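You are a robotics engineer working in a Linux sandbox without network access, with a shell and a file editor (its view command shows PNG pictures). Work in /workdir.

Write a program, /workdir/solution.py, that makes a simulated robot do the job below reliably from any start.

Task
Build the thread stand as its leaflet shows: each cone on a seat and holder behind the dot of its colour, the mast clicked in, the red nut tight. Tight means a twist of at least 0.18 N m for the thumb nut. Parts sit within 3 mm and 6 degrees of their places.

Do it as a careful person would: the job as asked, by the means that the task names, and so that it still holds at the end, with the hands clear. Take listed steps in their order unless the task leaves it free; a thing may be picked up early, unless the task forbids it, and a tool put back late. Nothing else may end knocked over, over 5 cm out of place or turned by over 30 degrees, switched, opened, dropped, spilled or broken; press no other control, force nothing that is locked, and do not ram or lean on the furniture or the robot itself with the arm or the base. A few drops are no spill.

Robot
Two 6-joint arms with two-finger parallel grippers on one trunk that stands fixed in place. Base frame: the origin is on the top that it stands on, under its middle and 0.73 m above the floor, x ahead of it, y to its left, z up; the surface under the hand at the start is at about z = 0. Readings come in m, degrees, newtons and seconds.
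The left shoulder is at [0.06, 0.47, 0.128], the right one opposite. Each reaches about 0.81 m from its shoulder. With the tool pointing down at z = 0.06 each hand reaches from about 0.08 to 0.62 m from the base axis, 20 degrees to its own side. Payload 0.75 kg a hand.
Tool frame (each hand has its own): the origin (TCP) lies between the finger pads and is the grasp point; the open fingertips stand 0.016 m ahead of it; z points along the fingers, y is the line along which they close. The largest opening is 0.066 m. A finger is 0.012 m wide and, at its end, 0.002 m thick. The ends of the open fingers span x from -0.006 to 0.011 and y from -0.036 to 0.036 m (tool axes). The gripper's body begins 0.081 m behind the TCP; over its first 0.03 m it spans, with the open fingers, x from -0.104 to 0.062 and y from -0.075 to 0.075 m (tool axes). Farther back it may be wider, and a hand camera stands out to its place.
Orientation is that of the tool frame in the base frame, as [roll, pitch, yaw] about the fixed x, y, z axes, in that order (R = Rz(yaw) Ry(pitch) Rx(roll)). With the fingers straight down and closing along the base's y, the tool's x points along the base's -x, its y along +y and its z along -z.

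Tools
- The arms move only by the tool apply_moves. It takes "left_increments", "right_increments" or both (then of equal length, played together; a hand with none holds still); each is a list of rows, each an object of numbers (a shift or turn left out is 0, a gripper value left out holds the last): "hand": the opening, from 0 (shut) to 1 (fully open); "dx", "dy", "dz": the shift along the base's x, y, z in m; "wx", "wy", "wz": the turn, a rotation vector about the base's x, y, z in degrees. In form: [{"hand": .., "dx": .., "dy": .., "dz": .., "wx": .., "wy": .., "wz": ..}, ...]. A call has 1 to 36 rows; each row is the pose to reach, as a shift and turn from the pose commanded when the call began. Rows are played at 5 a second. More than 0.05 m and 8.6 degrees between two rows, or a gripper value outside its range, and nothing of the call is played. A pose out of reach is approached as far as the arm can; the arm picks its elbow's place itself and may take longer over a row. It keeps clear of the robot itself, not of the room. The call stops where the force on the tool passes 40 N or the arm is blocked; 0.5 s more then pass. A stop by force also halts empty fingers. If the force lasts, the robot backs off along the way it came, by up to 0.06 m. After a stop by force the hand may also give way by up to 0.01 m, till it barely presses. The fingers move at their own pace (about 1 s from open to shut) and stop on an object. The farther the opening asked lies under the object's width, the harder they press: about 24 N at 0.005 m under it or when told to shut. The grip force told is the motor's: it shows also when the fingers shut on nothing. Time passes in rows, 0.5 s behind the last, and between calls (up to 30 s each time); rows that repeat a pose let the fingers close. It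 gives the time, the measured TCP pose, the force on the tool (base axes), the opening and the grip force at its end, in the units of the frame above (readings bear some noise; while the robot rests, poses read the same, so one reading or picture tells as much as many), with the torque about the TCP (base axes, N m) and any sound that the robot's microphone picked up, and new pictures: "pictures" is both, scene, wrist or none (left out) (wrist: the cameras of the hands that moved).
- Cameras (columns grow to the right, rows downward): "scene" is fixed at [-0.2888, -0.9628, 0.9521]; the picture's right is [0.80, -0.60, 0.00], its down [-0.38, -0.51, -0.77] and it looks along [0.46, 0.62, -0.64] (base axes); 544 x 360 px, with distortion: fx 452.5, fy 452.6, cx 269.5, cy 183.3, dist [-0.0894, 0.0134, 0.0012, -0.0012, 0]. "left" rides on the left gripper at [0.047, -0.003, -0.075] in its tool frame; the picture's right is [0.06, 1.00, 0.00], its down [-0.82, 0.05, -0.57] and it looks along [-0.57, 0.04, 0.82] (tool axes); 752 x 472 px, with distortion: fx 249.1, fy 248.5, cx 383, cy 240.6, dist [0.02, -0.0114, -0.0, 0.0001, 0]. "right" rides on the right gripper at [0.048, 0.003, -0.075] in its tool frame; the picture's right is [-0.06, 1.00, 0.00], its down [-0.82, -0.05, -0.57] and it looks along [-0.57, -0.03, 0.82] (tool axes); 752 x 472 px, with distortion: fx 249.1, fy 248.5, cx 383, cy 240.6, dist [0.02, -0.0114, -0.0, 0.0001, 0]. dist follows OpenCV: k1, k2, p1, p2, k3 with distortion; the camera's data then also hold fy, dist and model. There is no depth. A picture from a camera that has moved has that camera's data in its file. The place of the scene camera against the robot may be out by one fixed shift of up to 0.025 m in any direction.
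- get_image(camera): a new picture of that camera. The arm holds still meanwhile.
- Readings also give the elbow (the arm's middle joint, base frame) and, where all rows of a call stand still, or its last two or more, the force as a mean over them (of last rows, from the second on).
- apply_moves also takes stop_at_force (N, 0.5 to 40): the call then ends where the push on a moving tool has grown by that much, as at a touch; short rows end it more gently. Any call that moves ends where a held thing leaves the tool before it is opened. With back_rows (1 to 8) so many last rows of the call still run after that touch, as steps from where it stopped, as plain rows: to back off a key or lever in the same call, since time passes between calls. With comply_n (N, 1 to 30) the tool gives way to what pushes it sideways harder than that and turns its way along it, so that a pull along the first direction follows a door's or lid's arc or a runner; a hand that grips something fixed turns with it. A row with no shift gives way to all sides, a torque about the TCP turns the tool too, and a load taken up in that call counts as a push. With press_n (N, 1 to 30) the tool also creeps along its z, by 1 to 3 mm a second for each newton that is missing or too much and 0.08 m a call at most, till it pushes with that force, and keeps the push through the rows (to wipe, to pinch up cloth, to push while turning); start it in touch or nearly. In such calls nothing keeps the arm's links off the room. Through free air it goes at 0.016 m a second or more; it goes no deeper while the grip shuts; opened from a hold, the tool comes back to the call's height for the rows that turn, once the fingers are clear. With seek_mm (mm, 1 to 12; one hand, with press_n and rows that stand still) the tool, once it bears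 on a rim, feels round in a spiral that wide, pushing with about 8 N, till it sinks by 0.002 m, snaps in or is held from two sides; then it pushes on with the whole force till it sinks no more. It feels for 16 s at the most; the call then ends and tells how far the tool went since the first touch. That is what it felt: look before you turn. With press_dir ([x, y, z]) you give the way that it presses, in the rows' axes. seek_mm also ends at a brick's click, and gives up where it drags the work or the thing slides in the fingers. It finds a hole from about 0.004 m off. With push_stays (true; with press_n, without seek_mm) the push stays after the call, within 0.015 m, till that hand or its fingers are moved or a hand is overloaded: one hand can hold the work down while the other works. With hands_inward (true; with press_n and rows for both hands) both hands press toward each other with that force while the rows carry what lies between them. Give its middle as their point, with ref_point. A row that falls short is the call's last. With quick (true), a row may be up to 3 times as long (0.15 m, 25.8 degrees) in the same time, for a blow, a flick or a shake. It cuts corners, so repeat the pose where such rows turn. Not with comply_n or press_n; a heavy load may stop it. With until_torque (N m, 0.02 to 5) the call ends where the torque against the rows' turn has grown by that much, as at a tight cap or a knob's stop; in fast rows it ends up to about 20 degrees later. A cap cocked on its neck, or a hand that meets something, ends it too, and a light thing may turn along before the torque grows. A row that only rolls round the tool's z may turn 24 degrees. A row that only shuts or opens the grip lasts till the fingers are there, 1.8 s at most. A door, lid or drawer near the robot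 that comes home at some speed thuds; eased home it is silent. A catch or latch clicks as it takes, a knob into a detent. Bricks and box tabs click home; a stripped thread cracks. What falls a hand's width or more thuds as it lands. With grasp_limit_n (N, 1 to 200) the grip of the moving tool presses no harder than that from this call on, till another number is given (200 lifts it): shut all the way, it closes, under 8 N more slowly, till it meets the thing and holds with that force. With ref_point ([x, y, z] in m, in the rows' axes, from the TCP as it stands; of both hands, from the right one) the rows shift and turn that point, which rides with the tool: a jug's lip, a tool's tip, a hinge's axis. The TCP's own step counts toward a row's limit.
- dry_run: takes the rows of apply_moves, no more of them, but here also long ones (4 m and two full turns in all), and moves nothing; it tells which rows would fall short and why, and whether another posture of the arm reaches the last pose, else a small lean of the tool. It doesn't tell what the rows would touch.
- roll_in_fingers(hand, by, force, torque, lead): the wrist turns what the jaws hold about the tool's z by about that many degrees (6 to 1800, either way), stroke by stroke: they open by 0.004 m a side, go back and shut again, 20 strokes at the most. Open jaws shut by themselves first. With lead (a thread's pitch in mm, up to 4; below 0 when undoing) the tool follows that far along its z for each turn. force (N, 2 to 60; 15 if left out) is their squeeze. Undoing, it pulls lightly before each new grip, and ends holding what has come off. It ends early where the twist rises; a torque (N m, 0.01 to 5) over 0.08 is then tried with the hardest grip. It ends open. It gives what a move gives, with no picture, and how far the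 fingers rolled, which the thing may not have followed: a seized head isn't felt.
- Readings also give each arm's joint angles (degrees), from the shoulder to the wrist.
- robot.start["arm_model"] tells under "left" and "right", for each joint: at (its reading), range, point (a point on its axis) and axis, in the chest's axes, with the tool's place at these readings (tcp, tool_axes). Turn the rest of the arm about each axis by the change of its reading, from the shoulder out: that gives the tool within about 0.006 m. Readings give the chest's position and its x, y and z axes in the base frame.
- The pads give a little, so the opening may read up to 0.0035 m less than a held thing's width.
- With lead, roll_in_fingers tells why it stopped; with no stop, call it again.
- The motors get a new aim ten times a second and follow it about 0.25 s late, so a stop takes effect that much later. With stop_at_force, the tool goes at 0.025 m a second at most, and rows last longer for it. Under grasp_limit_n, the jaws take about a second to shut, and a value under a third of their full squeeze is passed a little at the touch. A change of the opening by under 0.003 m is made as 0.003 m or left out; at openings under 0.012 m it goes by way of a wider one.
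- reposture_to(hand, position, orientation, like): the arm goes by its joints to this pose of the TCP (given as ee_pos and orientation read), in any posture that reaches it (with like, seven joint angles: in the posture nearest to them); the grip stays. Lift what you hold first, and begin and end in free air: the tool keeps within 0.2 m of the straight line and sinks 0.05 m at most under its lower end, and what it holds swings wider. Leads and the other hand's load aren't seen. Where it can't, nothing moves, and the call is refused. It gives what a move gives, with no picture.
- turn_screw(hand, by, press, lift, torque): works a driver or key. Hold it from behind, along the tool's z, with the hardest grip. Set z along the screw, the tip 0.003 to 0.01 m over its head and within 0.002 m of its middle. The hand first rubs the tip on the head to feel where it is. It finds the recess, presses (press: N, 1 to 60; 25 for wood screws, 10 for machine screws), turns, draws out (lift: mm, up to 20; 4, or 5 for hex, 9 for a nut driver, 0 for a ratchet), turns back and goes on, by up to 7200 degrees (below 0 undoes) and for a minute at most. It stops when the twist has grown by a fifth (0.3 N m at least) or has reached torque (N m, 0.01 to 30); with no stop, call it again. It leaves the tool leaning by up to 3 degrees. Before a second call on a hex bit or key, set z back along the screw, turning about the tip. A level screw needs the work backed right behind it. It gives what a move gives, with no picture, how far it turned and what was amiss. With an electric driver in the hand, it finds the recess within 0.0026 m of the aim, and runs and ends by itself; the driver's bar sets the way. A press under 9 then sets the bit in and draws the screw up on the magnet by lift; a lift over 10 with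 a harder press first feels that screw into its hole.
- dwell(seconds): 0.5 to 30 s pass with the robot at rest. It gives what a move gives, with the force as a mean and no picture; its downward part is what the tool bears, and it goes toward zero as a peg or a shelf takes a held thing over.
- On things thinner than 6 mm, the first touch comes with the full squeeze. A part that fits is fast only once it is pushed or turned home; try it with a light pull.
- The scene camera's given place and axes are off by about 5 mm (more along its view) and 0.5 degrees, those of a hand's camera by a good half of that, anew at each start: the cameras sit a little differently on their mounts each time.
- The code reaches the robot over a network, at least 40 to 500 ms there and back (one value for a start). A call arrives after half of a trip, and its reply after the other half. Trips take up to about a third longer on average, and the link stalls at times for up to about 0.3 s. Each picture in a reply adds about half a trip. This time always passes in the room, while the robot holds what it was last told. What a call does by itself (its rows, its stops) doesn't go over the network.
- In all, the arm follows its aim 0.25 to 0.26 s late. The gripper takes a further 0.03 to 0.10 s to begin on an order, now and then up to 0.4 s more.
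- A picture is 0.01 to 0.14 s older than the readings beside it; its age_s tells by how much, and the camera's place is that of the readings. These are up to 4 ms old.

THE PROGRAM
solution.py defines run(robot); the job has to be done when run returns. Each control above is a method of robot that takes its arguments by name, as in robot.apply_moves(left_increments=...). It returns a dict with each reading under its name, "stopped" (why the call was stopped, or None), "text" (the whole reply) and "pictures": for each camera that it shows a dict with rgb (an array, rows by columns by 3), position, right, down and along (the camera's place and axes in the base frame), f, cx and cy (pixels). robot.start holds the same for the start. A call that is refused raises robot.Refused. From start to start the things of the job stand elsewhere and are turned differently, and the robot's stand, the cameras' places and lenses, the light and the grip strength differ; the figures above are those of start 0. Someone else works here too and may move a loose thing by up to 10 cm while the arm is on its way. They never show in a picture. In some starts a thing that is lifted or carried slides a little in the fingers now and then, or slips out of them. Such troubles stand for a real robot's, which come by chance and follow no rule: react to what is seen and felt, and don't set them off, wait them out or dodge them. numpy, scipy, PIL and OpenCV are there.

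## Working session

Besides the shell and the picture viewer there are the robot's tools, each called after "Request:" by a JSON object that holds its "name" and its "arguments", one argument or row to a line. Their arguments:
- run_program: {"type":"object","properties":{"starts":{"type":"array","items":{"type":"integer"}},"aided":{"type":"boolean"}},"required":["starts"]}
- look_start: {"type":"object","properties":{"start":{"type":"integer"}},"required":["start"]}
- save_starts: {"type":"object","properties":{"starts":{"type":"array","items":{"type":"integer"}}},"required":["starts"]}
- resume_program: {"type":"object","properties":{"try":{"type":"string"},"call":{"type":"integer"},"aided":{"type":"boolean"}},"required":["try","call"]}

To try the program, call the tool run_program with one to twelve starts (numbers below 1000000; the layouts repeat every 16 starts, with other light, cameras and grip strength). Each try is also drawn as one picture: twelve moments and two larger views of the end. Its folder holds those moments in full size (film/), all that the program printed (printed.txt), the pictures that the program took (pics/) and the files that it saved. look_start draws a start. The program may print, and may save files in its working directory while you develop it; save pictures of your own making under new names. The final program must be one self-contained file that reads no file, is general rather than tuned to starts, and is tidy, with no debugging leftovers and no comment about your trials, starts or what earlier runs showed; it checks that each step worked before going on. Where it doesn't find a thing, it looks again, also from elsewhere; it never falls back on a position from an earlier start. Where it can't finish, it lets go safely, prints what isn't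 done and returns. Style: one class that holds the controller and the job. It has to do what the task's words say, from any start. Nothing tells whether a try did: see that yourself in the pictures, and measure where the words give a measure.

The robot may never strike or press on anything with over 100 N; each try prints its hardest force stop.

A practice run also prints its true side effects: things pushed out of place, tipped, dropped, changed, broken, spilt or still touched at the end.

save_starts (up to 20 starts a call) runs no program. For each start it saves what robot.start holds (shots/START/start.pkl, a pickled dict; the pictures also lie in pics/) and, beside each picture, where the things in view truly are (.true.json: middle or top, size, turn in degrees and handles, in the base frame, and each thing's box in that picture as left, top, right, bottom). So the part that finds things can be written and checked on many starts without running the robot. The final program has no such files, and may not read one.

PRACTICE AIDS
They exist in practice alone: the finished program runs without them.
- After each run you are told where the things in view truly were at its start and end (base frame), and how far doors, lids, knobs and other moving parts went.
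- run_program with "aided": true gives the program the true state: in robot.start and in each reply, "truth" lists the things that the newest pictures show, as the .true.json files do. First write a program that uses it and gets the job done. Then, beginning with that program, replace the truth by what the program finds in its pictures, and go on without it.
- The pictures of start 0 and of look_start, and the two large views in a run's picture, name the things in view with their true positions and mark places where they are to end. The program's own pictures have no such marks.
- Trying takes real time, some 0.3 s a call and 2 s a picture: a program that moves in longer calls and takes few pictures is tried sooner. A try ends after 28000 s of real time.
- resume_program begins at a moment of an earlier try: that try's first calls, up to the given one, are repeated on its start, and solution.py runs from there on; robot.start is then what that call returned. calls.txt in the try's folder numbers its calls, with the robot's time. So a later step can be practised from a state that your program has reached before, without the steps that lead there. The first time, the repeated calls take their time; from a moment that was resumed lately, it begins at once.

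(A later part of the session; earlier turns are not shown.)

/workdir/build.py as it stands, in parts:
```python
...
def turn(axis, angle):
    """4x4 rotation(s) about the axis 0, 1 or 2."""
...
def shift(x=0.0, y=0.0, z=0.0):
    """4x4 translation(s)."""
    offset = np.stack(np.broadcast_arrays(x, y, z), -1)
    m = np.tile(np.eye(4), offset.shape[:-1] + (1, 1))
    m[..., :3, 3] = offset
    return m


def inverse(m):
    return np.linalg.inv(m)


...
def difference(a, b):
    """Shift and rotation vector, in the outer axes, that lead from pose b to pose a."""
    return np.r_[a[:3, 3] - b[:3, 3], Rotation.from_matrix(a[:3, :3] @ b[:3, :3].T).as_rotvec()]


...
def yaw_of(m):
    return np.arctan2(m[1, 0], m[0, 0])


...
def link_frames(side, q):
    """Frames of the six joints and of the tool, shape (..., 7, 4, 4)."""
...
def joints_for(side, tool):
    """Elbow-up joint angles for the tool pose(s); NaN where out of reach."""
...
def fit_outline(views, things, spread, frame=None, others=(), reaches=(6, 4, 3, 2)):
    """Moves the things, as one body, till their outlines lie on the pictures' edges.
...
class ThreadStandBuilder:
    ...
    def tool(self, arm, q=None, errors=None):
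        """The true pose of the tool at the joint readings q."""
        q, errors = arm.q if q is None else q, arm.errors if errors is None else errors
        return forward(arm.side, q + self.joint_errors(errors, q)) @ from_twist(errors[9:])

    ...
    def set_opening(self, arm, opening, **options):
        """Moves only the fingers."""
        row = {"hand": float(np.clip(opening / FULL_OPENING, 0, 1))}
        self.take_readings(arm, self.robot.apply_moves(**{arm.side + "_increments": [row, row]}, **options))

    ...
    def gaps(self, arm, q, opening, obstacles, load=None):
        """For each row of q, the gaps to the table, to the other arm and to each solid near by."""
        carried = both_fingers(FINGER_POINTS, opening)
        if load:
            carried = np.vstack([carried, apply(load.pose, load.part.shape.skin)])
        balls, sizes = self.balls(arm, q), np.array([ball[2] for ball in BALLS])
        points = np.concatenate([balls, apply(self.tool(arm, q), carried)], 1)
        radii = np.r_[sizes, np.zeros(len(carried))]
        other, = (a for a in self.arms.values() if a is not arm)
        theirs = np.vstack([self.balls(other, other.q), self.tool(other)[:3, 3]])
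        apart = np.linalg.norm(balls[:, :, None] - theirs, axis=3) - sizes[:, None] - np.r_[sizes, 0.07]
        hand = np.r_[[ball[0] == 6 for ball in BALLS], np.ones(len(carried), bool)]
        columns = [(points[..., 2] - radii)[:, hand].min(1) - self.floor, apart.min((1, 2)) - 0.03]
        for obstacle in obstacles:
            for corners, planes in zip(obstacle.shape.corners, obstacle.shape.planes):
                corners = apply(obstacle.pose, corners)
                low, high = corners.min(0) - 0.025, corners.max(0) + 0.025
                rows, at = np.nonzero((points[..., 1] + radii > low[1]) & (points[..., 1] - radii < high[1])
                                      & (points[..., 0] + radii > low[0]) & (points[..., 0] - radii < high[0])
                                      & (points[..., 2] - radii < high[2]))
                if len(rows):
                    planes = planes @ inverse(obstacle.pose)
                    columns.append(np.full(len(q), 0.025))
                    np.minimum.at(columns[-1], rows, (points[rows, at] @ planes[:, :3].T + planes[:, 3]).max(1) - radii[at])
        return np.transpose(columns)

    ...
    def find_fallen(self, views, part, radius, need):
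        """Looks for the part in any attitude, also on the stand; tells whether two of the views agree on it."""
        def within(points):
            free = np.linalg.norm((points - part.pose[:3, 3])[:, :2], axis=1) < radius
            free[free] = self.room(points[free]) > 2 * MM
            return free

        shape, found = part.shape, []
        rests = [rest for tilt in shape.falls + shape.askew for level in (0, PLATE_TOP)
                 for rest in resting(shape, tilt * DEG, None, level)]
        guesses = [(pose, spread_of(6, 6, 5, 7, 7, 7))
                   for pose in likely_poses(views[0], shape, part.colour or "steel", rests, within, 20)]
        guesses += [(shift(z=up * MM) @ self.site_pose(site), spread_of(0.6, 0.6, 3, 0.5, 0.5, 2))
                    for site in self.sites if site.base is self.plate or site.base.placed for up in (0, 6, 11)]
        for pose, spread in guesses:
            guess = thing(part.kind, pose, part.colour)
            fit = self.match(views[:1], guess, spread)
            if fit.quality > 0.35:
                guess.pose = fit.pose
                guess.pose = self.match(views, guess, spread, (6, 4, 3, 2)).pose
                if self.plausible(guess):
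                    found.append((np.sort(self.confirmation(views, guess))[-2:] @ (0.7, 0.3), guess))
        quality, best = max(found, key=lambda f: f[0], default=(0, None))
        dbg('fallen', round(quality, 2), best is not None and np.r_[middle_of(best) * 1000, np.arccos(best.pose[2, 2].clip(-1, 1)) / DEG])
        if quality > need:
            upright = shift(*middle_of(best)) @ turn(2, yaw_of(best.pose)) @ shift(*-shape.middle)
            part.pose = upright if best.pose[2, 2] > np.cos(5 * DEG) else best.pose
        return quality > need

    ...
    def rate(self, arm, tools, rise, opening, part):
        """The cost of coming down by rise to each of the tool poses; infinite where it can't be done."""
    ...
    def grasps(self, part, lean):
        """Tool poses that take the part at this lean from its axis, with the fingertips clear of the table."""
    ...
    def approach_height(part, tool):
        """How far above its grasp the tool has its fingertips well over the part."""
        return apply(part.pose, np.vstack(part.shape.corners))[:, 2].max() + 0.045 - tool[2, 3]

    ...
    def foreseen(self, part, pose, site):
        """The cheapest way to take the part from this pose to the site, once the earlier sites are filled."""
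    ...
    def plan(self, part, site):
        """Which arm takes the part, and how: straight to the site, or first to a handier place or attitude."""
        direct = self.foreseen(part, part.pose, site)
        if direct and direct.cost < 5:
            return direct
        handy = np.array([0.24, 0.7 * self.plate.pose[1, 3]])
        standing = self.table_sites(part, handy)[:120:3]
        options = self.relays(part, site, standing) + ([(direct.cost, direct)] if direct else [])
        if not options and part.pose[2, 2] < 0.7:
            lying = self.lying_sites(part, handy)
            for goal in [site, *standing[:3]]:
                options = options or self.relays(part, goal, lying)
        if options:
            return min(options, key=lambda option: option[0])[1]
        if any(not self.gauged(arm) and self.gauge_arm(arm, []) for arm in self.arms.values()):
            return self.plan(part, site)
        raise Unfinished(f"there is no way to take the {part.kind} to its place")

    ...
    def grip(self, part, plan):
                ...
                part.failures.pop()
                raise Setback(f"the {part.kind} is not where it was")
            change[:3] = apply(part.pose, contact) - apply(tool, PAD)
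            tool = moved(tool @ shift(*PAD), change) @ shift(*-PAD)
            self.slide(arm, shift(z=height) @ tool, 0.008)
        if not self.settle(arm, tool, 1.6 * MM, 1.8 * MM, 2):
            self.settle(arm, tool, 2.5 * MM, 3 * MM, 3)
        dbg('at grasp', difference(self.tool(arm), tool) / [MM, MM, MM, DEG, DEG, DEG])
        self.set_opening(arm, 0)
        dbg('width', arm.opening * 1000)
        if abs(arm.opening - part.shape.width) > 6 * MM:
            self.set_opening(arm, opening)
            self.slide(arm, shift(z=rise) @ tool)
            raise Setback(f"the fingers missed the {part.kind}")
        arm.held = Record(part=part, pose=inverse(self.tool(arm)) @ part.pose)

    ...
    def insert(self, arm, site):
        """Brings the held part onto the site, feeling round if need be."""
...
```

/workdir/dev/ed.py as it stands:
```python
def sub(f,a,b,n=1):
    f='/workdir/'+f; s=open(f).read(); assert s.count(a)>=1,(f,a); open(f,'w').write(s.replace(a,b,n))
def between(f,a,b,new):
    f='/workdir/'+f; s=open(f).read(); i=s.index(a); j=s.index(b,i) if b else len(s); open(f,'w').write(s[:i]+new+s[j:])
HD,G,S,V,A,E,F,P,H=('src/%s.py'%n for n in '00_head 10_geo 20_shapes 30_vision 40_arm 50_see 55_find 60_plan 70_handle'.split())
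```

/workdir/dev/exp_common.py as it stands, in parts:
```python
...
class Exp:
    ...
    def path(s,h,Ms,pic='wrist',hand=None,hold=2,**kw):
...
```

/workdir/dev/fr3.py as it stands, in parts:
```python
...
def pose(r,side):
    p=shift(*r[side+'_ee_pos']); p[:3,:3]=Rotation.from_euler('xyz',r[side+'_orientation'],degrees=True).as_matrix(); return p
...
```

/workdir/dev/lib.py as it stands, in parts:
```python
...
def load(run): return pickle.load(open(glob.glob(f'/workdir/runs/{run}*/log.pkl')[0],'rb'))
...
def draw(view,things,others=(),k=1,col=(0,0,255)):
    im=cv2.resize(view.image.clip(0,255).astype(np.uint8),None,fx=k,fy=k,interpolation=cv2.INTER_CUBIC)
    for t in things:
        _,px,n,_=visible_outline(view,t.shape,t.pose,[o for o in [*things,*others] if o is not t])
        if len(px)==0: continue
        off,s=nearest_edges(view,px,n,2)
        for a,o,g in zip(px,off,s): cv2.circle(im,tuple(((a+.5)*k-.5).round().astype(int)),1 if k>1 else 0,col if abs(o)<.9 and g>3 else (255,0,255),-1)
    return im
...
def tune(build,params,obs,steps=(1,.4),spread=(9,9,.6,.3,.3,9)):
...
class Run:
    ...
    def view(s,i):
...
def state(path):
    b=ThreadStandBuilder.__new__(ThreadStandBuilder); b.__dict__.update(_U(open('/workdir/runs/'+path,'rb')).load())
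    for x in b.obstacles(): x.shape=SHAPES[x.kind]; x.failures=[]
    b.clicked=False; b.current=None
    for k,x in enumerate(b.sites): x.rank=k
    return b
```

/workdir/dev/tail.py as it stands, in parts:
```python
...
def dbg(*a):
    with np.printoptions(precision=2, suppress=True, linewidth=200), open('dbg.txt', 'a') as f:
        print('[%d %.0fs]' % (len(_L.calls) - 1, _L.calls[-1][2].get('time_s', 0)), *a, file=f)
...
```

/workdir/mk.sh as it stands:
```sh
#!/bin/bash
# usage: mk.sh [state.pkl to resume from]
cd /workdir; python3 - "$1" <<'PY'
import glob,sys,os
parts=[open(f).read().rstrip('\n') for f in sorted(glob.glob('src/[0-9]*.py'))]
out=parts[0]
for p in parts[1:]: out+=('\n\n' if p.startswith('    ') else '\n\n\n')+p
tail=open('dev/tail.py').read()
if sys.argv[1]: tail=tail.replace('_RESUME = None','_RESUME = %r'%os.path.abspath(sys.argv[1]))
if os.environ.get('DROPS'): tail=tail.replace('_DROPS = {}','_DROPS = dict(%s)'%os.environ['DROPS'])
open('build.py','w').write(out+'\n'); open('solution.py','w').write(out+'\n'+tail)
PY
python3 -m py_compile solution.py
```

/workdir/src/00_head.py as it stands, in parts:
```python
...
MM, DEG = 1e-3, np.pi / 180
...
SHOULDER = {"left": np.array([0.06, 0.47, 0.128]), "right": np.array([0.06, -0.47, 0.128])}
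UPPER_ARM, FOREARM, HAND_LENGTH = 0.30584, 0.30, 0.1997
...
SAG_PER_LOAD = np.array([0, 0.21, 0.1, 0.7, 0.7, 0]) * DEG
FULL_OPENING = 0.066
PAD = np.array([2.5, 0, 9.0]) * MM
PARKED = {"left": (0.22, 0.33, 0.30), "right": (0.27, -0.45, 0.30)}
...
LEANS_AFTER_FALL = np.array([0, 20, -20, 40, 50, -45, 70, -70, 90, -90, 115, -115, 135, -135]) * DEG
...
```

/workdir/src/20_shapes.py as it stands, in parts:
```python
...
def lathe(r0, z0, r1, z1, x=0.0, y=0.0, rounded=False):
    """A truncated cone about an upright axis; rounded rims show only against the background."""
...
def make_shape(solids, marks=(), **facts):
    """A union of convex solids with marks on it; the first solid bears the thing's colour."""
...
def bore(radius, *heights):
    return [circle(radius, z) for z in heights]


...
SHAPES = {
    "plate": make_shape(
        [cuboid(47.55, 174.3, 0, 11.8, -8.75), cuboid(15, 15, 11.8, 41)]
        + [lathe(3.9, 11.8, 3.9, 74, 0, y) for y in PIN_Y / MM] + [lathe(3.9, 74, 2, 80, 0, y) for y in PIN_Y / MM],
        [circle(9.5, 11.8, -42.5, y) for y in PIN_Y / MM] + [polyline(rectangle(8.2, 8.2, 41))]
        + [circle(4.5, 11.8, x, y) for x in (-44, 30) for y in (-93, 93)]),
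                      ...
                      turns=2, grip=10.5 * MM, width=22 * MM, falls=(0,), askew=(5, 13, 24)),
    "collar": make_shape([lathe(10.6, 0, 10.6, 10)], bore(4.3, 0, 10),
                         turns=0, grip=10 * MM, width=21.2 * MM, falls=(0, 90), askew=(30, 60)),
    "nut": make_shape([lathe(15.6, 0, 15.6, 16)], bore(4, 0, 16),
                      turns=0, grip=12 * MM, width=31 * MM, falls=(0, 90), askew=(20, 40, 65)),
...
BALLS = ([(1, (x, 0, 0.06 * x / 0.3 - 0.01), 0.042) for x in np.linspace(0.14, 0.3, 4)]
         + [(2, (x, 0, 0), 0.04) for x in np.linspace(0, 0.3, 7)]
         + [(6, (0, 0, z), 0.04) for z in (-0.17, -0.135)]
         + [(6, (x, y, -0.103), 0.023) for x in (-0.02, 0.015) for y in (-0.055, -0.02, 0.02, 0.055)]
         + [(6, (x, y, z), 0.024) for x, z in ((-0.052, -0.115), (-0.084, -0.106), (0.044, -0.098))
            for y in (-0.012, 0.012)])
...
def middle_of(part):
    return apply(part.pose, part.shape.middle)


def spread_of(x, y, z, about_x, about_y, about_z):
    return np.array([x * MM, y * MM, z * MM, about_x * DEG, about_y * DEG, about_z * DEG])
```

```bash
cd /workdir && dev/x <<'E'
obs=pickle.load(open('/tmp/obs.pkl','rb'))
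def circle(radius,z,x=0.,y=0.):
    count=int(np.clip(3*radius,16,48)); a=(np.arange(count)+.5)*2*np.pi/count
    return np.c_[x+radius*np.cos(a),y+radius*np.sin(a),z+0*a,-np.sin(a),np.cos(a),0*a]
def ev(name,sh,k):
    out={'table':[],'hand':[]}
    for v,p,w in obs[k]:
        f=fit_outline([v],[Record(shape=sh,pose=p)],spread_of(4,4,4,1.5,1.5,1),None,(),(6,4,3,2,2))
        out[w].append((f.support,f.pose[2,3]*1000 if w=='table' else (inverse(v.tool)@f.pose)[2,3]*1000,np.degrees(np.arccos(min(1,f.pose[2,2])))))
    for w in out: a=np.array(out[w]); print(name,w,'support',np.percentile(a[:,0],[0,20,50]),'z',a[:,1].mean().round(2),a[:,1].std().round(2),'tilt',np.percentile(a[:,2],[50,90]))
ev('old',SHAPES['collar'],'collar'); ev('old',SHAPES['nut'],'nut')
B.circle=circle
p=tune(lambda p:make_shape([lathe(11,p['z0'],11,p['z1'])],bore(p['b'],10)+bore(p['b0'],0)),dict(z0=.6,z1=9.6,b=4.5,b0=4.3),[o[:2] for o in obs['collar']],(.4,.2),(3,3,3,.3,.3,1))
ev('new',make_shape([lathe(11,p['z0'],11,p['z1'])],bore(p['b'],10)+bore(p['b0'],0)),'collar')
for r in (15.7,15.9): ev('nut%s'%r,make_shape([lathe(r,3.6,r,16),lathe(8,0,8,3.6)],bore(4.2,16)),'nut')
E
```

```text
old table support [0.67 0.79 0.82] z 0.59 1.25 tilt [0.96 1.69]
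old hand support [0.56 0.68 0.76] z 22.25 1.34 tilt [1.02 1.71]
old table support [0.71 0.74 0.81] z -0.06 0.95 tilt [1.16 1.63]
old hand support [0.62 0.69 0.74] z 22.73 1.44 tilt [0.98 1.75]
0.726 {'z0': 1.0, 'z1': 10.4, 'b': 4.5, 'b0': 4.3}
0.752 {'z0': 1.6, 'z1': 10.4, 'b': 4.5, 'b0': 4.3}
new table support [0.8  0.87 0.91] z -1.69 1.04 tilt [0.56 1.93]
new hand support [0.73 0.84 0.93] z 23.84 1.42 tilt [0.78 2.79]
nut15.7 table support [0.73 0.82 0.88] z -0.77 0.67 tilt [0.47 0.62]
nut15.7 hand support [0.82 0.86 0.9 ] z 22.36 1.82 tilt [0.54 0.72]
nut15.9 table support [0.77 0.82 0.9 ] z -1.81 0.67 tilt [0.42 0.62]
nut15.9 hand support [0.82 0.87 0.91] z 23.23 1.81 tilt [0.54 0.77]
```

```bash
cd /workdir && dev/x <<'E'
c=load('023_start49')
for i in (288,289,293,319,345): r=c[i][2]; print(r['right_ee_pos'],r['right_joint angles'],r['right_contact_force'],r['right_moment'],r['text'].split('chest axes')[-1][50:300])
R=Run('023_start49'); ims=[]
for i in (287,313,339,298):
    v=R.view(i); ims.append(draw(v,[t for t in v.things if t.kind in('cone','arm base')]))
cv2.imwrite('/tmp/o.png',np.vstack([np.hstack(ims[k:k+2]) for k in (0,2)])[...,::-1])
E
ls runs/023_start49/film
```

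```text
[0.2277, -0.4758, 0.0644] [-34.8, -31.8, 0.0, 156.9, 32.2, 58.4, -101.3] [-2.2, -0.2, 10.4] [0.2, 0.35, 0.15] 0]]
[0.2276, -0.4757, 0.0642] [-34.8, -31.8, 0.0, 156.9, 32.3, 58.4, -101.3] [-1.6, -0.5, 10.7] [0.23, 0.4, 0.23] 0]]
[0.2274, -0.4753, 0.0635] [-34.8, -31.8, 0.0, 157.0, 32.4, 58.3, -101.3] [-0.8, 0.3, 8.3] [0.18, 0.37, 0.22] 0]]
[0.2262, -0.4777, 0.0652] [-34.8, -32.3, 0.0, 156.6, 31.3, 58.7, 80.1] [-1.6, -0.2, 10.2] [0.24, 0.55, 0.24] 0]]
stops so far: 1, the hardest at 42 N
[0.2245, -0.4753, 0.0522] [-9.6, -28.4, 0.0, 152.9, 7.9, 54.0, 117.1] [-2.3, 1.8, 5.9] [0.0, 0.4, 0.07] 0]]
stops so far: 1, the hardest at 42 N
00_0s.png
01_37s.png
02_76s.png
03_112s.png
04_140s.png
05_211s.png
06_268s.png
07_373s.png
08_467s.png
09_647s.png
10_758s.png
11_843s.png
```

View /workdir/runs/023_start49/film.png

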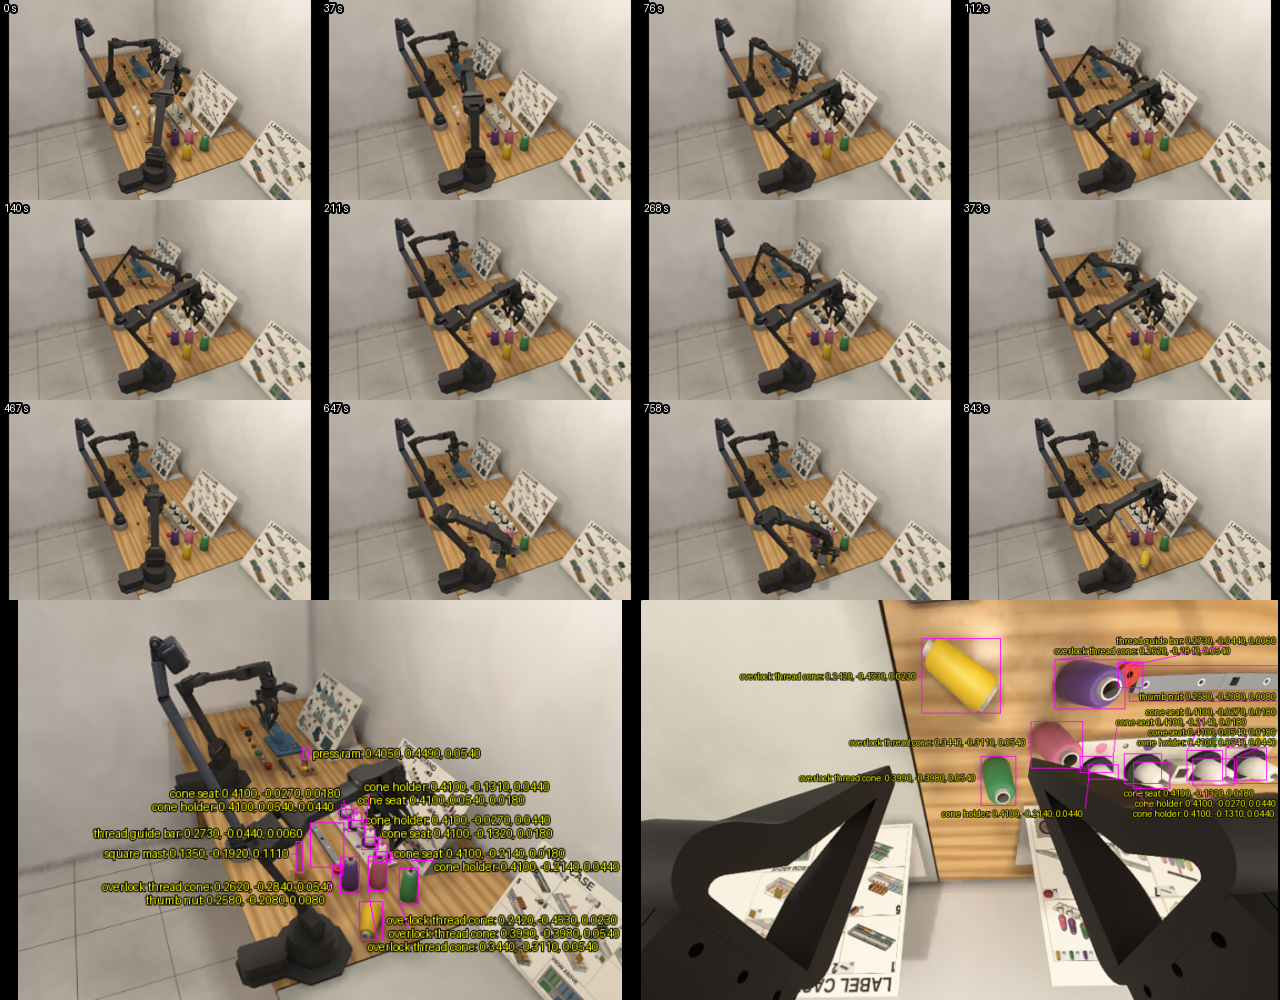

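```bash
cd /workdir && dev/x <<'E'
def info(side,r):
    pose=shift(*r[side+'_ee_pos']); pose[:3,:3]=Rotation.from_euler('xyz',r[side+'_orientation'],degrees=True).as_matrix()
    q=joints_for(side,pose); w=pose[:3,3]-HAND_LENGTH*pose[:3,2]-SHOULDER[side]; t=pose[:3,3]-SHOULDER[side]
    return np.r_[np.hypot(*w[:2])*1000,w[2]*1000,np.hypot(*t[:2])*1000,t[2]*1000,q/DEG]
c=load('023_start49')
for i in (287,288,293,319,339,345): print(i,info('right',c[i][2]).round())
print(c[0][2]['arm_model']['right'])
A=[]
for d in glob.glob('/workdir/runs/0[12]*'):
    if '023_start49' in d or not os.path.exists(d+'/log.pkl'): continue
    for n,k,r in load(d.split('/')[-1]):
        for s in ('left','right'):
            if s+'_increments' in k and s+'_ee_pos' in r: A.append(info(s,r))
A=np.array(A); A=A[np.isfinite(A).all(1)]; pickle.dump(A,open('/tmp/A.pkl','wb')); B_=A[np.argsort(np.hypot(A[:,0],A[:,1]))]; 
seen=set()
for a in B_[:300]:
    key=tuple((a[:4]/12).round())
    if key not in seen and len(seen)<16: seen.add(key); print(a.round())
E
```

```text
287 [ 138.  125.  167.  -52.  -35. -113.  144.   31.   62. -100.]
288 [ 138.  114.  168.  -64.  -35. -111.  146.   32.   58. -101.]
293 [ 138.  113.  167.  -64.  -35. -111.  146.   32.   58. -101.]
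319 [ 138.  116.  166.  -63.  -35. -111.  145.   31.   59.   80.]
339 [ 155.  144.  164.  -54.   -9. -111.  139.    7.   60.  118.]
345 [ 157.  123.  165.  -76.  -10. -107.  142.    8.   54.  117.]
{'at': [53.98, 29.95, 0.0, 43.5, 0.0, 107.38, 53.86], 'range': [[-175.0, 175.0], [-104.0, 70.0], [0.0, 0.0], [2.0, 178.0], [-175.0, 175.0], [-105.0, 126.0], [-175.0, 175.0]], 'point': [[0.06, -0.47, -0.048], [0.06, -0.47, 0.0], [0.06, -0.47, 0.0], [0.1784, -0.3071, 0.2302], [0.2911, -0.1521, 0.2872], [0.3475, -0.0745, 0.3157], [0.3466, -0.0757, 0.211]], 'axis': [[0.0, 0.0, 1.0], [-0.8089, 0.588, 0.0], [0.0, 0.0, 0.0], [-0.8089, 0.588, 0.0], [0.5637, 0.7753, 0.2848], [-0.8089, 0.588, 0.0], [-0.0085, -0.0117, -0.9999]], 'slides': [False, False, False, False, False, False, False], 'tcp': [0.3459, -0.0769, 0.116], 'tool_axes': [[-1.0, -0.0013, 0.0077], [-0.0014, 0.9999, -0.0117], [-0.0077, -0.0117, -0.9999]]}
[ 119.  129.  211.  -45.   23. -119.  146.  -18.   37.   43.]
[ 160.   93.  153. -106.   12. -101.  144.    0.   48.   -9.]
[ 132.  136.  217.  -45.   11. -116.  144.   -3.   37.   19.]
[ 118.  150.  212.  -24.   23. -122.  143.  -16.   42.   40.]
[ 132.  139.  217.  -42.   11. -116.  143.   -4.   38.   20.]
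[ 161.  105.  152.  -95.   11. -103.  143.    1.   52.  -10.]
[ 161.  113.  154.  -87.   12. -104.  142.    0.   54.   -9.]
[ 180.   91.  187. -108.   18.  -96.  141.    3.   43.   -8.]
[ 182.   90.  187. -110.   18.  -95.  141.    2.   43.   -7.]
[ 183.   90.  186. -110.   18.  -95.  141.    2.   43.   -7.]
[ 133.  155.  217.  -26.   10. -118.  141.   -2.   43.   18.]
[ 161.  126.  152.  -73.   11. -107.  141.    1.   59.   -9.]
[ 187.   90.  224. -107.    5.  -94.  140.   -4.   34.   24.]
[ 189.   85.  147. -110.   16.  -93.  140.    3.   55.    4.]
[ 187.   91.  224. -105.    5.  -94.  140.   -4.   34.   24.]
[ 151.  144.  220.  -44.    5. -112.  140.    5.   42.   -6.]
```

```bash
cd /workdir && dev/x <<'E'
A=pickle.load(open('/tmp/A.pkl','rb'))
def near(q):
    fr=link_frames('right',q*DEG); out=[]
    P=np.stack([fr[...,l,:3,:]@np.r_[at,1] for l,at,_ in BALLS if l==6],-2)-SHOULDER['right']*[1,1,0]; s=np.array([b[2] for b in BALLS if b[0]==6])
    r=np.hypot(P[...,0],P[...,1]); 
    col=np.hypot(r,(P[...,2]-.128).clip(0))-s   # capsule about the waist axis up to the shoulder
    # upper arm segment
    a=fr[...,1,:3,3]-SHOULDER['right']*[1,1,0]; b=fr[...,2,:3,3]-SHOULDER['right']*[1,1,0]
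    t=(((P-a[...,None,:])*(b-a)[...,None,:]).sum(-1)/UPPER_ARM**2).clip(0,1)
    up=np.linalg.norm(P-a[...,None,:]-t[...,None]*(b-a)[...,None,:],axis=-1)-s
    return col.min(-1)*1000,up.min(-1)*1000,col.argmin(-1)
for q in ([-35,-113,144,31,62,-100],[-35,-111,146,32,58,-101],[-35,-111,145,31,59,80],[-9,-111,139,7,60,118],[-10,-107,142,8,54,117]): print(near(np.array(q,float)))
col,up,k=near(A[:,4:]); o=np.argsort(col)[:40:4]; print(col[o],up[o],k[o]); print(A[o].round())
E
```

```text
(np.float64(73.90751663092102), np.float64(73.90526304776095), np.int64(9))
(np.float64(69.31375679154935), np.float64(69.31375679154932), np.int64(9))
(np.float64(69.52734983552469), np.float64(69.52734983552469), np.int64(2))
(np.float64(91.32133630525843), np.float64(91.03639846088532), np.int64(2))
(np.float64(83.49292397819369), np.float64(83.49292397819372), np.int64(2))
[ 87.32  87.59  90.58 100.61 101.55 103.16 112.64 115.53 115.84 116.11] [ 87.38  87.59  90.58 100.61 101.54 103.16 112.64 115.53 116.34 116.68] [15 15 15 14 14 14 14 15 15 15]
[[ 161.   96.  152. -104.   11. -101.  144.    1.   50.  -10.]
 [ 161.  105.  153.  -95.   11. -103.  143.    1.   52.  -10.]
 [ 161.  126.  152.  -74.   11. -107.  141.    1.   59.   -9.]
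 [ 190.   97.  147.  -98.   15.  -95.  139.    3.   59.    3.]
 [ 190.  105.  147.  -89.   16.  -96.  138.    3.   61.    4.]
 [ 119.  130.  211.  -45.   23. -119.  146.  -18.   37.   43.]
 [ 132.  139.  217.  -42.   11. -116.  143.   -4.   38.   20.]
 [ 181.  107.  187.  -93.   18.  -99.  139.    2.   48.   -7.]
 [ 181.   91.  188. -108.   18.  -96.  141.    2.   43.   -8.]
 [ 182.   90.  187. -110.   18.  -95.  141.    2.   43.   -7.]]
```

```bash
cd /workdir && python3 - <<'E'
import sys; sys.path.insert(0,'dev')
from ed import *
sub(S,'make_shape([lathe(10.6, 0, 10.6, 10)], bore(4.3, 0, 10),','make_shape([lathe(10.9, 0.6, 10.9, 9.4)], bore(4.3, 0.3) + bore(4.45, 9.1),')
sub(S,'make_shape([lathe(15.6, 0, 15.6, 16)], bore(4, 0, 16),','make_shape([lathe(15.6, 3.6, 15.6, 16), lathe(8, 0, 8, 3.6)], bore(4.15, 0, 16),')
sub(A,'"""For each row of q, the gaps to the table, to the other arm and to each solid near by."""','"""For each row of q, the gaps to the table, to the other arm, to the own shoulder and to each solid near by."""')
sub(A,'''        columns = [(points[..., 2] - radii)[:, hand].min(1) - self.floor, apart.min((1, 2)) - 0.03]
''','''        inward = np.linalg.norm((balls - SHOULDER[arm.side]).clip((-9, -9, 0)), axis=2) - sizes
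        columns = [(points[..., 2] - radii)[:, hand].min(1) - self.floor, apart.min((1, 2)) - 0.03,
                   2 * (inward[:, hand[:len(sizes)]].min(1) - SHOULDER_GUARD)]
''')
sub(HD,'FULL_OPENING = 0.066\n','SHOULDER_GUARD = 0.082  # the robot keeps the gripper\'s body this far from its own shoulder\nFULL_OPENING = 0.066\n')
sub(H,'''        self.set_opening(arm, 0)
        dbg('width', arm.opening * 1000)
''','''        if np.linalg.norm(difference(self.tool(arm), tool)[:3]) < 8 * MM:
            self.set_opening(arm, 0)
        dbg('width', arm.opening * 1000)
''')
sub(H,'if abs(arm.opening - part.shape.width) > 6 * MM:','if abs(arm.opening - part.shape.width) > 6 * MM:')
E
./mk.sh; dev/x <<'E'
R=Run('023_start44')
for i in list(range(343,378))+list(range(434,470)):
    r=R.calls[i][2]; t=[x for x in r.get('truth') or [] if x['name']=='square mast']
    if i in R.looks and R.looks[i]['held']:
        v=R.view(i); p=v.held.part; print(i,'believed',middle_of(p)*1000+p.pose[:3,2]*18.25,p.pose[:3,2]/DEG,t and (t[0]['centre'],t[0]['tilt'],t[0]['size']))
    elif i in(354,362,369,376): print(i,t and (t[0]['centre'],t[0]['tilt'],t[0]['size']))
print([x for x in R.calls[-1][2]['truth'] if 'mast' in x['name']])
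E
```

```text
349 believed [199.82 -65.12  57.64] [-39.89  40.89   4.38] ([0.2, -0.063, 0.057], 85, [0.016, 0.016, 0.201])
351 believed [ 409.45 -131.94  150.22] [ 0.32  0.27 57.29] ([0.412, -0.13, 0.15], 0, [0.016, 0.016, 0.201])
354 ([0.41, -0.129, 0.139], 1, [0.016, 0.016, 0.201])
357 believed [ 409.33 -133.11  150.58] [ 0.23  0.11 57.3 ] ([0.411, -0.134, 0.151], 2, [0.016, 0.016, 0.201])
359 believed [ 408.59 -131.73  151.6 ] [-0.19 -0.11 57.3 ] ([0.411, -0.132, 0.151], 0, [0.016, 0.016, 0.201])
362 ([0.411, -0.129, 0.14], 1, [0.016, 0.016, 0.201])
365 believed [ 408.22 -131.28  152.  ] [-0.09 -0.01 57.3 ] ([0.41, -0.132, 0.152], 1, [0.016, 0.016, 0.201])
369 ([0.41, -0.127, 0.13], 2, [0.016, 0.016, 0.201])
372 believed [ 407.62 -130.45  152.56] [ 0.09  0.02 57.3 ] ([0.41, -0.132, 0.153], 3, [0.016, 0.016, 0.201])
376 ([0.412, -0.13, 0.142], 4, [0.016, 0.016, 0.201])
436 believed [ 242.59 -327.49  153.05] [ 0.01  0.17 57.3 ] ([0.242, -0.325, 0.154], 2, [0.016, 0.016, 0.201])
454 believed [ 235.81 -325.94  149.79] [-0.12  0.12 57.3 ] ([0.239, -0.325, 0.149], 0, [0.016, 0.016, 0.201])
456 believed [ 409.85 -132.54  148.16] [ 0.08  0.01 57.3 ] ([0.412, -0.131, 0.148], 0, [0.016, 0.016, 0.201])
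458 believed [ 409.01 -129.87  155.44] [-0.65 -0.39 57.29] ([0.411, -0.128, 0.155], 1, [0.016, 0.016, 0.201])
460 believed [ 408.44 -130.64  156.52] [-0.63 -0.22 57.29] ([0.411, -0.129, 0.156], 1, [0.016, 0.016, 0.201])
462 believed [ 406.23 -132.82  150.96] [-0.2   0.15 57.3 ] ([0.408, -0.131, 0.151], 0, [0.016, 0.016, 0.201])
[{'name': 'square mast', 'centre': [0.41, -0.13, 0.114], 'size': [0.016, 0.016, 0.201], 'yaw': -179.0, 'tilt': 0, 'foot_top_z': [0.013, 0.214]}]
```

```bash
cd /workdir && ls runs/023_start52/state_* | tail -30 | tr '\n' ' '; dev/x <<'E'
for r in ('022_start13','022_start14','022_start15','022_start32','022_start34','022_start35'):
    print([x['foot_top_z'] for n,k,c in load(r)[-12:] for x in c.get('truth') or [] if x['name']=='square mast'][-1:],end='')
R=Run('023_start52'); V=[R.view(i) for i in (334,332,330,328)]
b=state('023_start52/state_326.pkl'); m=next(p for p in b.parts if p.kind=='mast')
for v in V: v.arm=b.arms[v.arm.side]
print(b.find_fallen(V,m,.23,.6),m.pose)
for a in b.arms.values():
    for lean in LEANS_AFTER_FALL:
        t=b.grasps(m,lean)
        if len(t): print(a.side,round(lean/DEG),b.rate(a,t,b.approach_height(m,t[0]),.038,m))
cv2.imwrite('/tmp/o.png',np.hstack([draw(v,[m]) for v in V[:2]])[...,::-1])
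E
```

```text
runs/023_start52/state_114.pkl runs/023_start52/state_133.pkl runs/023_start52/state_145.pkl runs/023_start52/state_174.pkl runs/023_start52/state_193.pkl runs/023_start52/state_211.pkl runs/023_start52/state_229.pkl runs/023_start52/state_240.pkl runs/023_start52/state_263.pkl runs/023_start52/state_28.pkl runs/023_start52/state_281.pkl runs/023_start52/state_298.pkl runs/023_start52/state_315.pkl runs/023_start52/state_326.pkl runs/023_start52/state_39.pkl runs/023_start52/state_59.pkl runs/023_start52/state_78.pkl runs/023_start52/state_94.pkl [[0.012, 0.213]][[0.012, 0.213]][[0.012, 0.213]][[0.012, 0.213]][[0.012, 0.213]][[0.012, 0.213]]True [[-0.21 -0.95  0.23  0.17]
 [-0.06  0.25  0.97 -0.16]
 [-0.98  0.19 -0.11  0.03]
 [ 0.    0.    0.    1.  ]]
```

View /tmp/o.png

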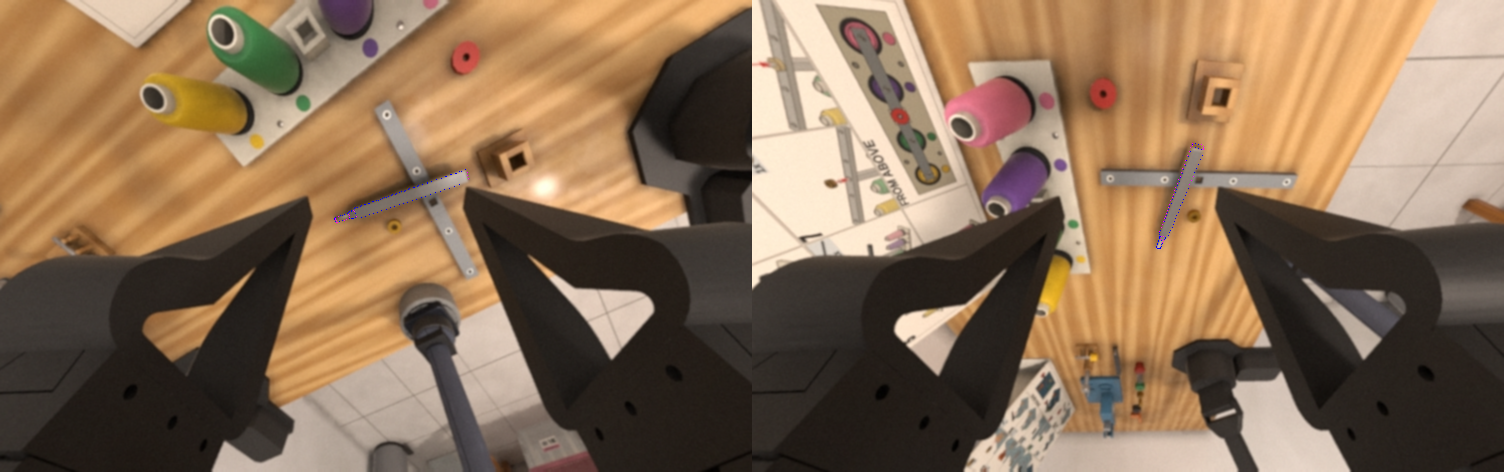

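```bash
cd /workdir && grep -h "press" runs/023_start44/dbg.txt runs/022_start3[24]/dbg.txt; python3 - <<'E'
import sys; sys.path.insert(0,'dev')
from ed import *
sub(F,'''            upright = shift(*middle_of(best)) @ turn(2, yaw_of(best.pose)) @ shift(*-shape.middle)
            part.pose = upright if best.pose[2, 2] > np.cos(5 * DEG) else best.pose
''','''            part.pose = squared(best)
''')
sub(S,'''def spread_of(''','''def squared(part):
    """The part's pose without the slight tilt or roll that a fit leaves and that it can't have at rest."""
    x, y, z = part.pose[2, :3]
    if z > np.cos(5 * DEG):
        return shift(*middle_of(part)) @ turn(2, yaw_of(part.pose)) @ shift(*-part.shape.middle)
    return part.pose @ turn(2, np.arctan(y / x)) if abs(x) > 0.7 else part.pose


def spread_of(''')
sub(P,'''        direct = self.foreseen(part, part.pose, site)
''','''        direct = self.foreseen(part, part.pose, site)
        if direct and part.kind == "mast" and part.pose[2, 2] < 0.99:
            direct.cost += 20  # taken up from the table, it hides its foot; its block is the easier aim
''')
E
DROPS="holder=1,cone=2,mast=1,collar=1,nut=1" ./mk.sh
```

```text
[468 887s] press 15 [ 410.79 -129.91   11.88] [': snap']
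[279 616s] press 15 [ 361.63 -128.62   12.04] [': snap']
[319 591s] press 15 [ 423.35 -115.24   13.58] []
[320 594s] press 22 [ 426.82 -112.74   13.07] [': snap']
```

Request:
{"name": "run_program", "arguments": {
  "starts": [53,54,55,56],
  "aided": true
}}

```text
start 53: the program ran to its end; ended at 1171 s after 426 calls; force stops 0; side effects: none; picture: runs/024_start53/film.png
truly, at the start (base frame, m): cone seat middle [0.306, 0.05, 0.006], turned -105.0 degrees; cone holder middle [0.116, 0.01, 0.021], turned -76.0 degrees; overlock thread cone middle [0.292, -0.531, 0.054], turned -95.0 degrees; cone seat middle [0.386, 0.162, 0.006], turned -109.0 degrees; cone holder middle [0.219, 0.037, 0.021], turned -120.0 degrees; overlock thread cone middle [0.524, -0.508, 0.054], turned 167.0 degrees; cone seat middle [0.387, 0.063, 0.006], turned -97.0 degrees; cone holder middle [0.192, -0.055, 0.021], turned -116.0 degrees; overlock thread cone middle [0.294, -0.383, 0.054], turned -113.0 degrees; cone seat middle [0.49, 0.121, 0.006], turned -116.0 degrees; cone holder middle [0.23, -0.126, 0.021], turned -75.0 degrees; overlock thread cone middle [0.38, -0.457, 0.054], turned -88.0 degrees; thread guide bar middle [0.306, -0.149, 0.006], turned -92.0 degrees; brass collar middle [0.068, -0.109, 0.005], turned -135.0 degrees; square mast middle [0.154, -0.343, 0.111], turned -109.0 degrees; thumb nut middle [0.193, -0.254, 0.008], turned -77.0 degrees
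truly, at the end (base frame, m): cone seat middle [0.41, -0.314, 0.018], turned -117.0 degrees; cone holder middle [0.41, -0.127, 0.044], turned -47.0 degrees; overlock thread cone middle [0.412, -0.077, 0.096], turned -10.0 degrees; cone seat middle [0.41, -0.046, 0.018], turned -138.0 degrees; cone holder middle [0.41, -0.045, 0.044], turned 156.0 degrees; overlock thread cone middle [0.524, -0.508, 0.054], turned 167.0 degrees; cone seat middle [0.41, -0.232, 0.018], turned -21.0 degrees; cone holder middle [0.411, -0.232, 0.044], turned -133.0 degrees; overlock thread cone middle [0.294, -0.383, 0.054], turned -113.0 degrees; cone seat middle [0.41, -0.129, 0.018], turned -175.0 degrees; cone holder middle [0.41, -0.314, 0.044], turned -104.0 degrees; overlock thread cone middle [0.38, -0.457, 0.054], turned -88.0 degrees; thread guide bar middle [0.306, -0.149, 0.006], turned -92.0 degrees; brass collar middle [0.068, -0.109, 0.005], turned -135.0 degrees; square mast middle [0.154, -0.343, 0.111], turned -109.0 degrees; thumb nut middle [0.193, -0.254, 0.008], turned -77.0 degrees
Starting the step anew: the holder slipped out of the fingers.
Starting the step anew: the cone slipped out of the fingers.
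Starting the step anew: the cone is not where it was.
Starting the step anew: the cone is not where it was.
Starting the step anew: the cone is not where it was.
Starting the step anew: the cone is not where it was.
Starting the step anew: the cone is not where it was.
Starting the step anew: the cone is not where it was.
Starting the step anew: the cone is not where it was.
Starting the step anew: the cone is not where it was.
Not finished: the cone is lost. Not in place: yellow cone, green cone, purple cone, pink cone, mast, bar, collar, nut.
real 1027 cpu 304

start 54: the program ran to its end; ended at 498 s after 208 calls; force stops 0; side effects: none; picture: runs/024_start54/film.png
truly, at the start (base frame, m): cone seat middle [0.31, 0.196, 0.006], turned -86.0 degrees; cone holder middle [0.182, 0.211, 0.021], turned -57.0 degrees; overlock thread cone middle [0.354, -0.448, 0.054], turned -112.0 degrees; cone seat middle [0.365, 0.281, 0.006], turned -107.0 degrees; cone holder middle [0.155, 0.085, 0.021], turned -64.0 degrees; overlock thread cone middle [0.493, -0.457, 0.054], turned -59.0 degrees; cone seat middle [0.387, 0.152, 0.006], turned -84.0 degrees; cone holder middle [0.238, 0.062, 0.021], turned -96.0 degrees; overlock thread cone middle [0.299, -0.355, 0.054], turned -104.0 degrees; cone seat middle [0.584, 0.235, 0.006], turned -103.0 degrees; cone holder middle [0.185, -0.036, 0.021], turned -101.0 degrees; overlock thread cone middle [0.422, -0.336, 0.054], turned -123.0 degrees; thread guide bar middle [0.298, -0.041, 0.006], turned -87.0 degrees; brass collar middle [0.109, -0.069, 0.005], turned -43.0 degrees; square mast middle [0.158, -0.256, 0.111], turned -72.0 degrees; thumb nut middle [0.264, -0.265, 0.008], turned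 -92.0 degrees
truly, at the end (base frame, m): cone seat middle [0.41, -0.132, 0.018], turned -128.0 degrees; cone holder middle [0.396, 0.353, 0.016], turned 116.0 degrees; overlock thread cone middle [0.354, -0.448, 0.054], turned -112.0 degrees; cone seat middle [0.41, 0.054, 0.018], turned -123.0 degrees; cone holder middle [0.155, 0.085, 0.021], turned -64.0 degrees; overlock thread cone middle [0.493, -0.457, 0.054], turned -59.0 degrees; cone seat middle [0.41, -0.214, 0.018], turned -173.0 degrees; cone holder middle [0.238, 0.062, 0.021], turned -96.0 degrees; overlock thread cone middle [0.299, -0.355, 0.054], turned -104.0 degrees; cone seat middle [0.41, -0.028, 0.018], turned -131.0 degrees; cone holder middle [0.185, -0.036, 0.021], turned -101.0 degrees; overlock thread cone middle [0.422, -0.336, 0.054], turned -123.0 degrees; thread guide bar middle [0.298, -0.041, 0.006], turned -87.0 degrees; brass collar middle [0.109, -0.069, 0.005], turned -43.0 degrees; square mast middle [0.158, -0.256, 0.111], turned -72.0 degrees; thumb nut middle [0.264, -0.265, 0.008], turned -92.0 degrees
Starting the step anew: the holder slipped out of the fingers.
Starting the step anew: the holder slipped out of the fingers.
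Not finished: there is no way to take the holder to its place. Not in place: holder, holder, holder, holder, yellow cone, green cone, purple cone, pink cone, mast, bar, collar, nut.
real 436 cpu 125

start 55: the program ran to its end; ended at 1103 s after 452 calls; force stops 0; side effects: none; picture: runs/024_start55/film.png
truly, at the start (base frame, m): cone seat middle [0.315, 0.05, 0.006], turned -89.0 degrees; cone holder middle [0.138, -0.018, 0.021], turned -89.0 degrees; overlock thread cone middle [0.396, -0.537, 0.054], turned -80.0 degrees; cone seat middle [0.37, 0.159, 0.006], turned -53.0 degrees; cone holder middle [0.202, 0.04, 0.021], turned -89.0 degrees; overlock thread cone middle [0.541, -0.533, 0.054], turned -116.0 degrees; cone seat middle [0.466, 0.035, 0.006], turned -102.0 degrees; cone holder middle [0.226, -0.017, 0.021], turned -124.0 degrees; overlock thread cone middle [0.34, -0.393, 0.054], turned -102.0 degrees; cone seat middle [0.56, 0.123, 0.006], turned -80.0 degrees; cone holder middle [0.182, -0.128, 0.021], turned -111.0 degrees; overlock thread cone middle [0.445, -0.42, 0.054], turned -74.0 degrees; thread guide bar middle [0.303, -0.144, 0.006], turned -92.0 degrees; brass collar middle [0.482, -0.356, 0.005], turned -71.0 degrees; square mast middle [0.257, -0.408, 0.111], turned -76.0 degrees; thumb nut middle [0.225, -0.185, 0.008], turned -13.0 degrees
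truly, at the end (base frame, m): cone seat middle [0.41, -0.231, 0.018], turned -74.0 degrees; overlock thread cone middle [0.409, -0.046, 0.077], turned 6.0 degrees; cone seat middle [0.41, -0.047, 0.018], turned -84.0 degrees; overlock thread cone middle [0.411, -0.127, 0.077], turned -49.0 degrees; cone seat middle [0.41, -0.314, 0.018], turned -175.0 degrees; overlock thread cone middle [0.41, -0.231, 0.077], turned -72.0 degrees; cone seat middle [0.41, -0.128, 0.018], turned -135.0 degrees; overlock thread cone middle [0.41, -0.314, 0.077], turned -59.0 degrees; thread guide bar middle [0.303, -0.144, 0.006], turned -92.0 degrees; brass collar middle [0.482, -0.356, 0.005], turned -71.0 degrees; square mast middle [0.254, -0.396, 0.11], turned 15.0 degrees; thumb nut middle [0.225, -0.185, 0.008], turned -13.0 degrees; mast block middle [0.256, -0.411, 0.02], turned -75.0 degrees; press ram middle [0.405, 0.349, 0.054], turned -90.0 degrees; tool stand middle [0.405, 0.325, 0.023], turned -90.0 degrees
Starting the step anew: the seat is not where it was.
Starting the step anew: the holder slipped out of the fingers.
Starting the step anew: the way to the holder's place is barred.
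Starting the step anew: the cone slipped out of the fingers.
Starting the step anew: the cone slipped out of the fingers.
Starting the step anew: the mast slipped out of the fingers.
Starting the step anew: the mast is not where it was.
Starting the step anew: the mast is not where it was.
Starting the step anew: the mast is not where it was.
Starting the step anew: the mast is not where it was.
Starting the step anew: the mast is not where it was.
Not finished: there is no way to take the mast to its place. Not in place: mast, bar, collar, nut.
real 1003 cpu 296

start 56: the program ran to its end; ended at 685 s after 314 calls; force stops 0; side effects: none; picture: runs/024_start56/film.png
truly, at the start (base frame, m): cone seat middle [0.337, 0.0, 0.006], turned -74.0 degrees; cone holder middle [0.301, 0.117, 0.021], turned -58.0 degrees; overlock thread cone middle [0.329, -0.57, 0.054], turned -69.0 degrees; cone seat middle [0.376, 0.099, 0.006], turned -115.0 degrees; cone holder middle [0.228, -0.026, 0.021], turned -126.0 degrees; overlock thread cone middle [0.438, -0.572, 0.054], turned -57.0 degrees; cone seat middle [0.469, 0.018, 0.006], turned -112.0 degrees; cone holder middle [0.162, -0.142, 0.021], turned -53.0 degrees; overlock thread cone middle [0.343, -0.482, 0.054], turned -107.0 degrees; cone seat middle [0.482, 0.148, 0.006], turned 147.0 degrees; cone holder middle [0.304, -0.162, 0.021], turned -122.0 degrees; overlock thread cone middle [0.469, -0.486, 0.054], turned -98.0 degrees; thread guide bar middle [0.099, -0.262, 0.006], turned 93.0 degrees; brass collar middle [0.483, -0.414, 0.005], turned 57.0 degrees; square mast middle [0.22, -0.461, 0.111], turned -59.0 degrees; thumb nut middle [0.291, -0.313, 0.008], turned 168.0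 degrees
truly, at the end (base frame, m): cone seat middle [0.41, -0.363, 0.018], turned -119.0 degrees; cone holder middle [0.41, -0.096, 0.044], turned 12.0 degrees; overlock thread cone middle [0.411, -0.096, 0.077], turned 170.0 degrees; cone seat middle [0.41, -0.178, 0.018], turned 110.0 degrees; overlock thread cone middle [0.41, -0.179, 0.077], turned 4.0 degrees; cone seat middle [0.41, -0.282, 0.018], turned 128.0 degrees; overlock thread cone middle [0.41, -0.281, 0.077], turned -75.0 degrees; cone seat middle [0.411, -0.096, 0.018], turned 56.0 degrees; overlock thread cone middle [0.41, -0.365, 0.077], turned -68.0 degrees; thread guide bar middle [0.099, -0.262, 0.006], turned 93.0 degrees; brass collar middle [0.483, -0.414, 0.005], turned 57.0 degrees; square mast middle [0.328, -0.278, 0.101], turned -77.0 degrees; thumb nut middle [0.291, -0.313, 0.008], turned 168.0 degrees; mast block middle [0.22, -0.461, 0.02], turned -58.0 degrees; press lever middle [0.325, 0.31, 0.015], turned -90.0 degrees; pivot pin middle [0.405, 0.249, 0.03], turned -90.0 degrees
Starting the step anew: the holder slipped out of the fingers.
Starting the step anew: the cone slipped out of the fingers.
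Starting the step anew: the cone slipped out of the fingers.
Starting the step anew: the mast slipped out of the fingers.
Not finished: there is no way to take the mast to its place. Not in place: mast, bar, collar, nut.
real 555 cpu 100
```

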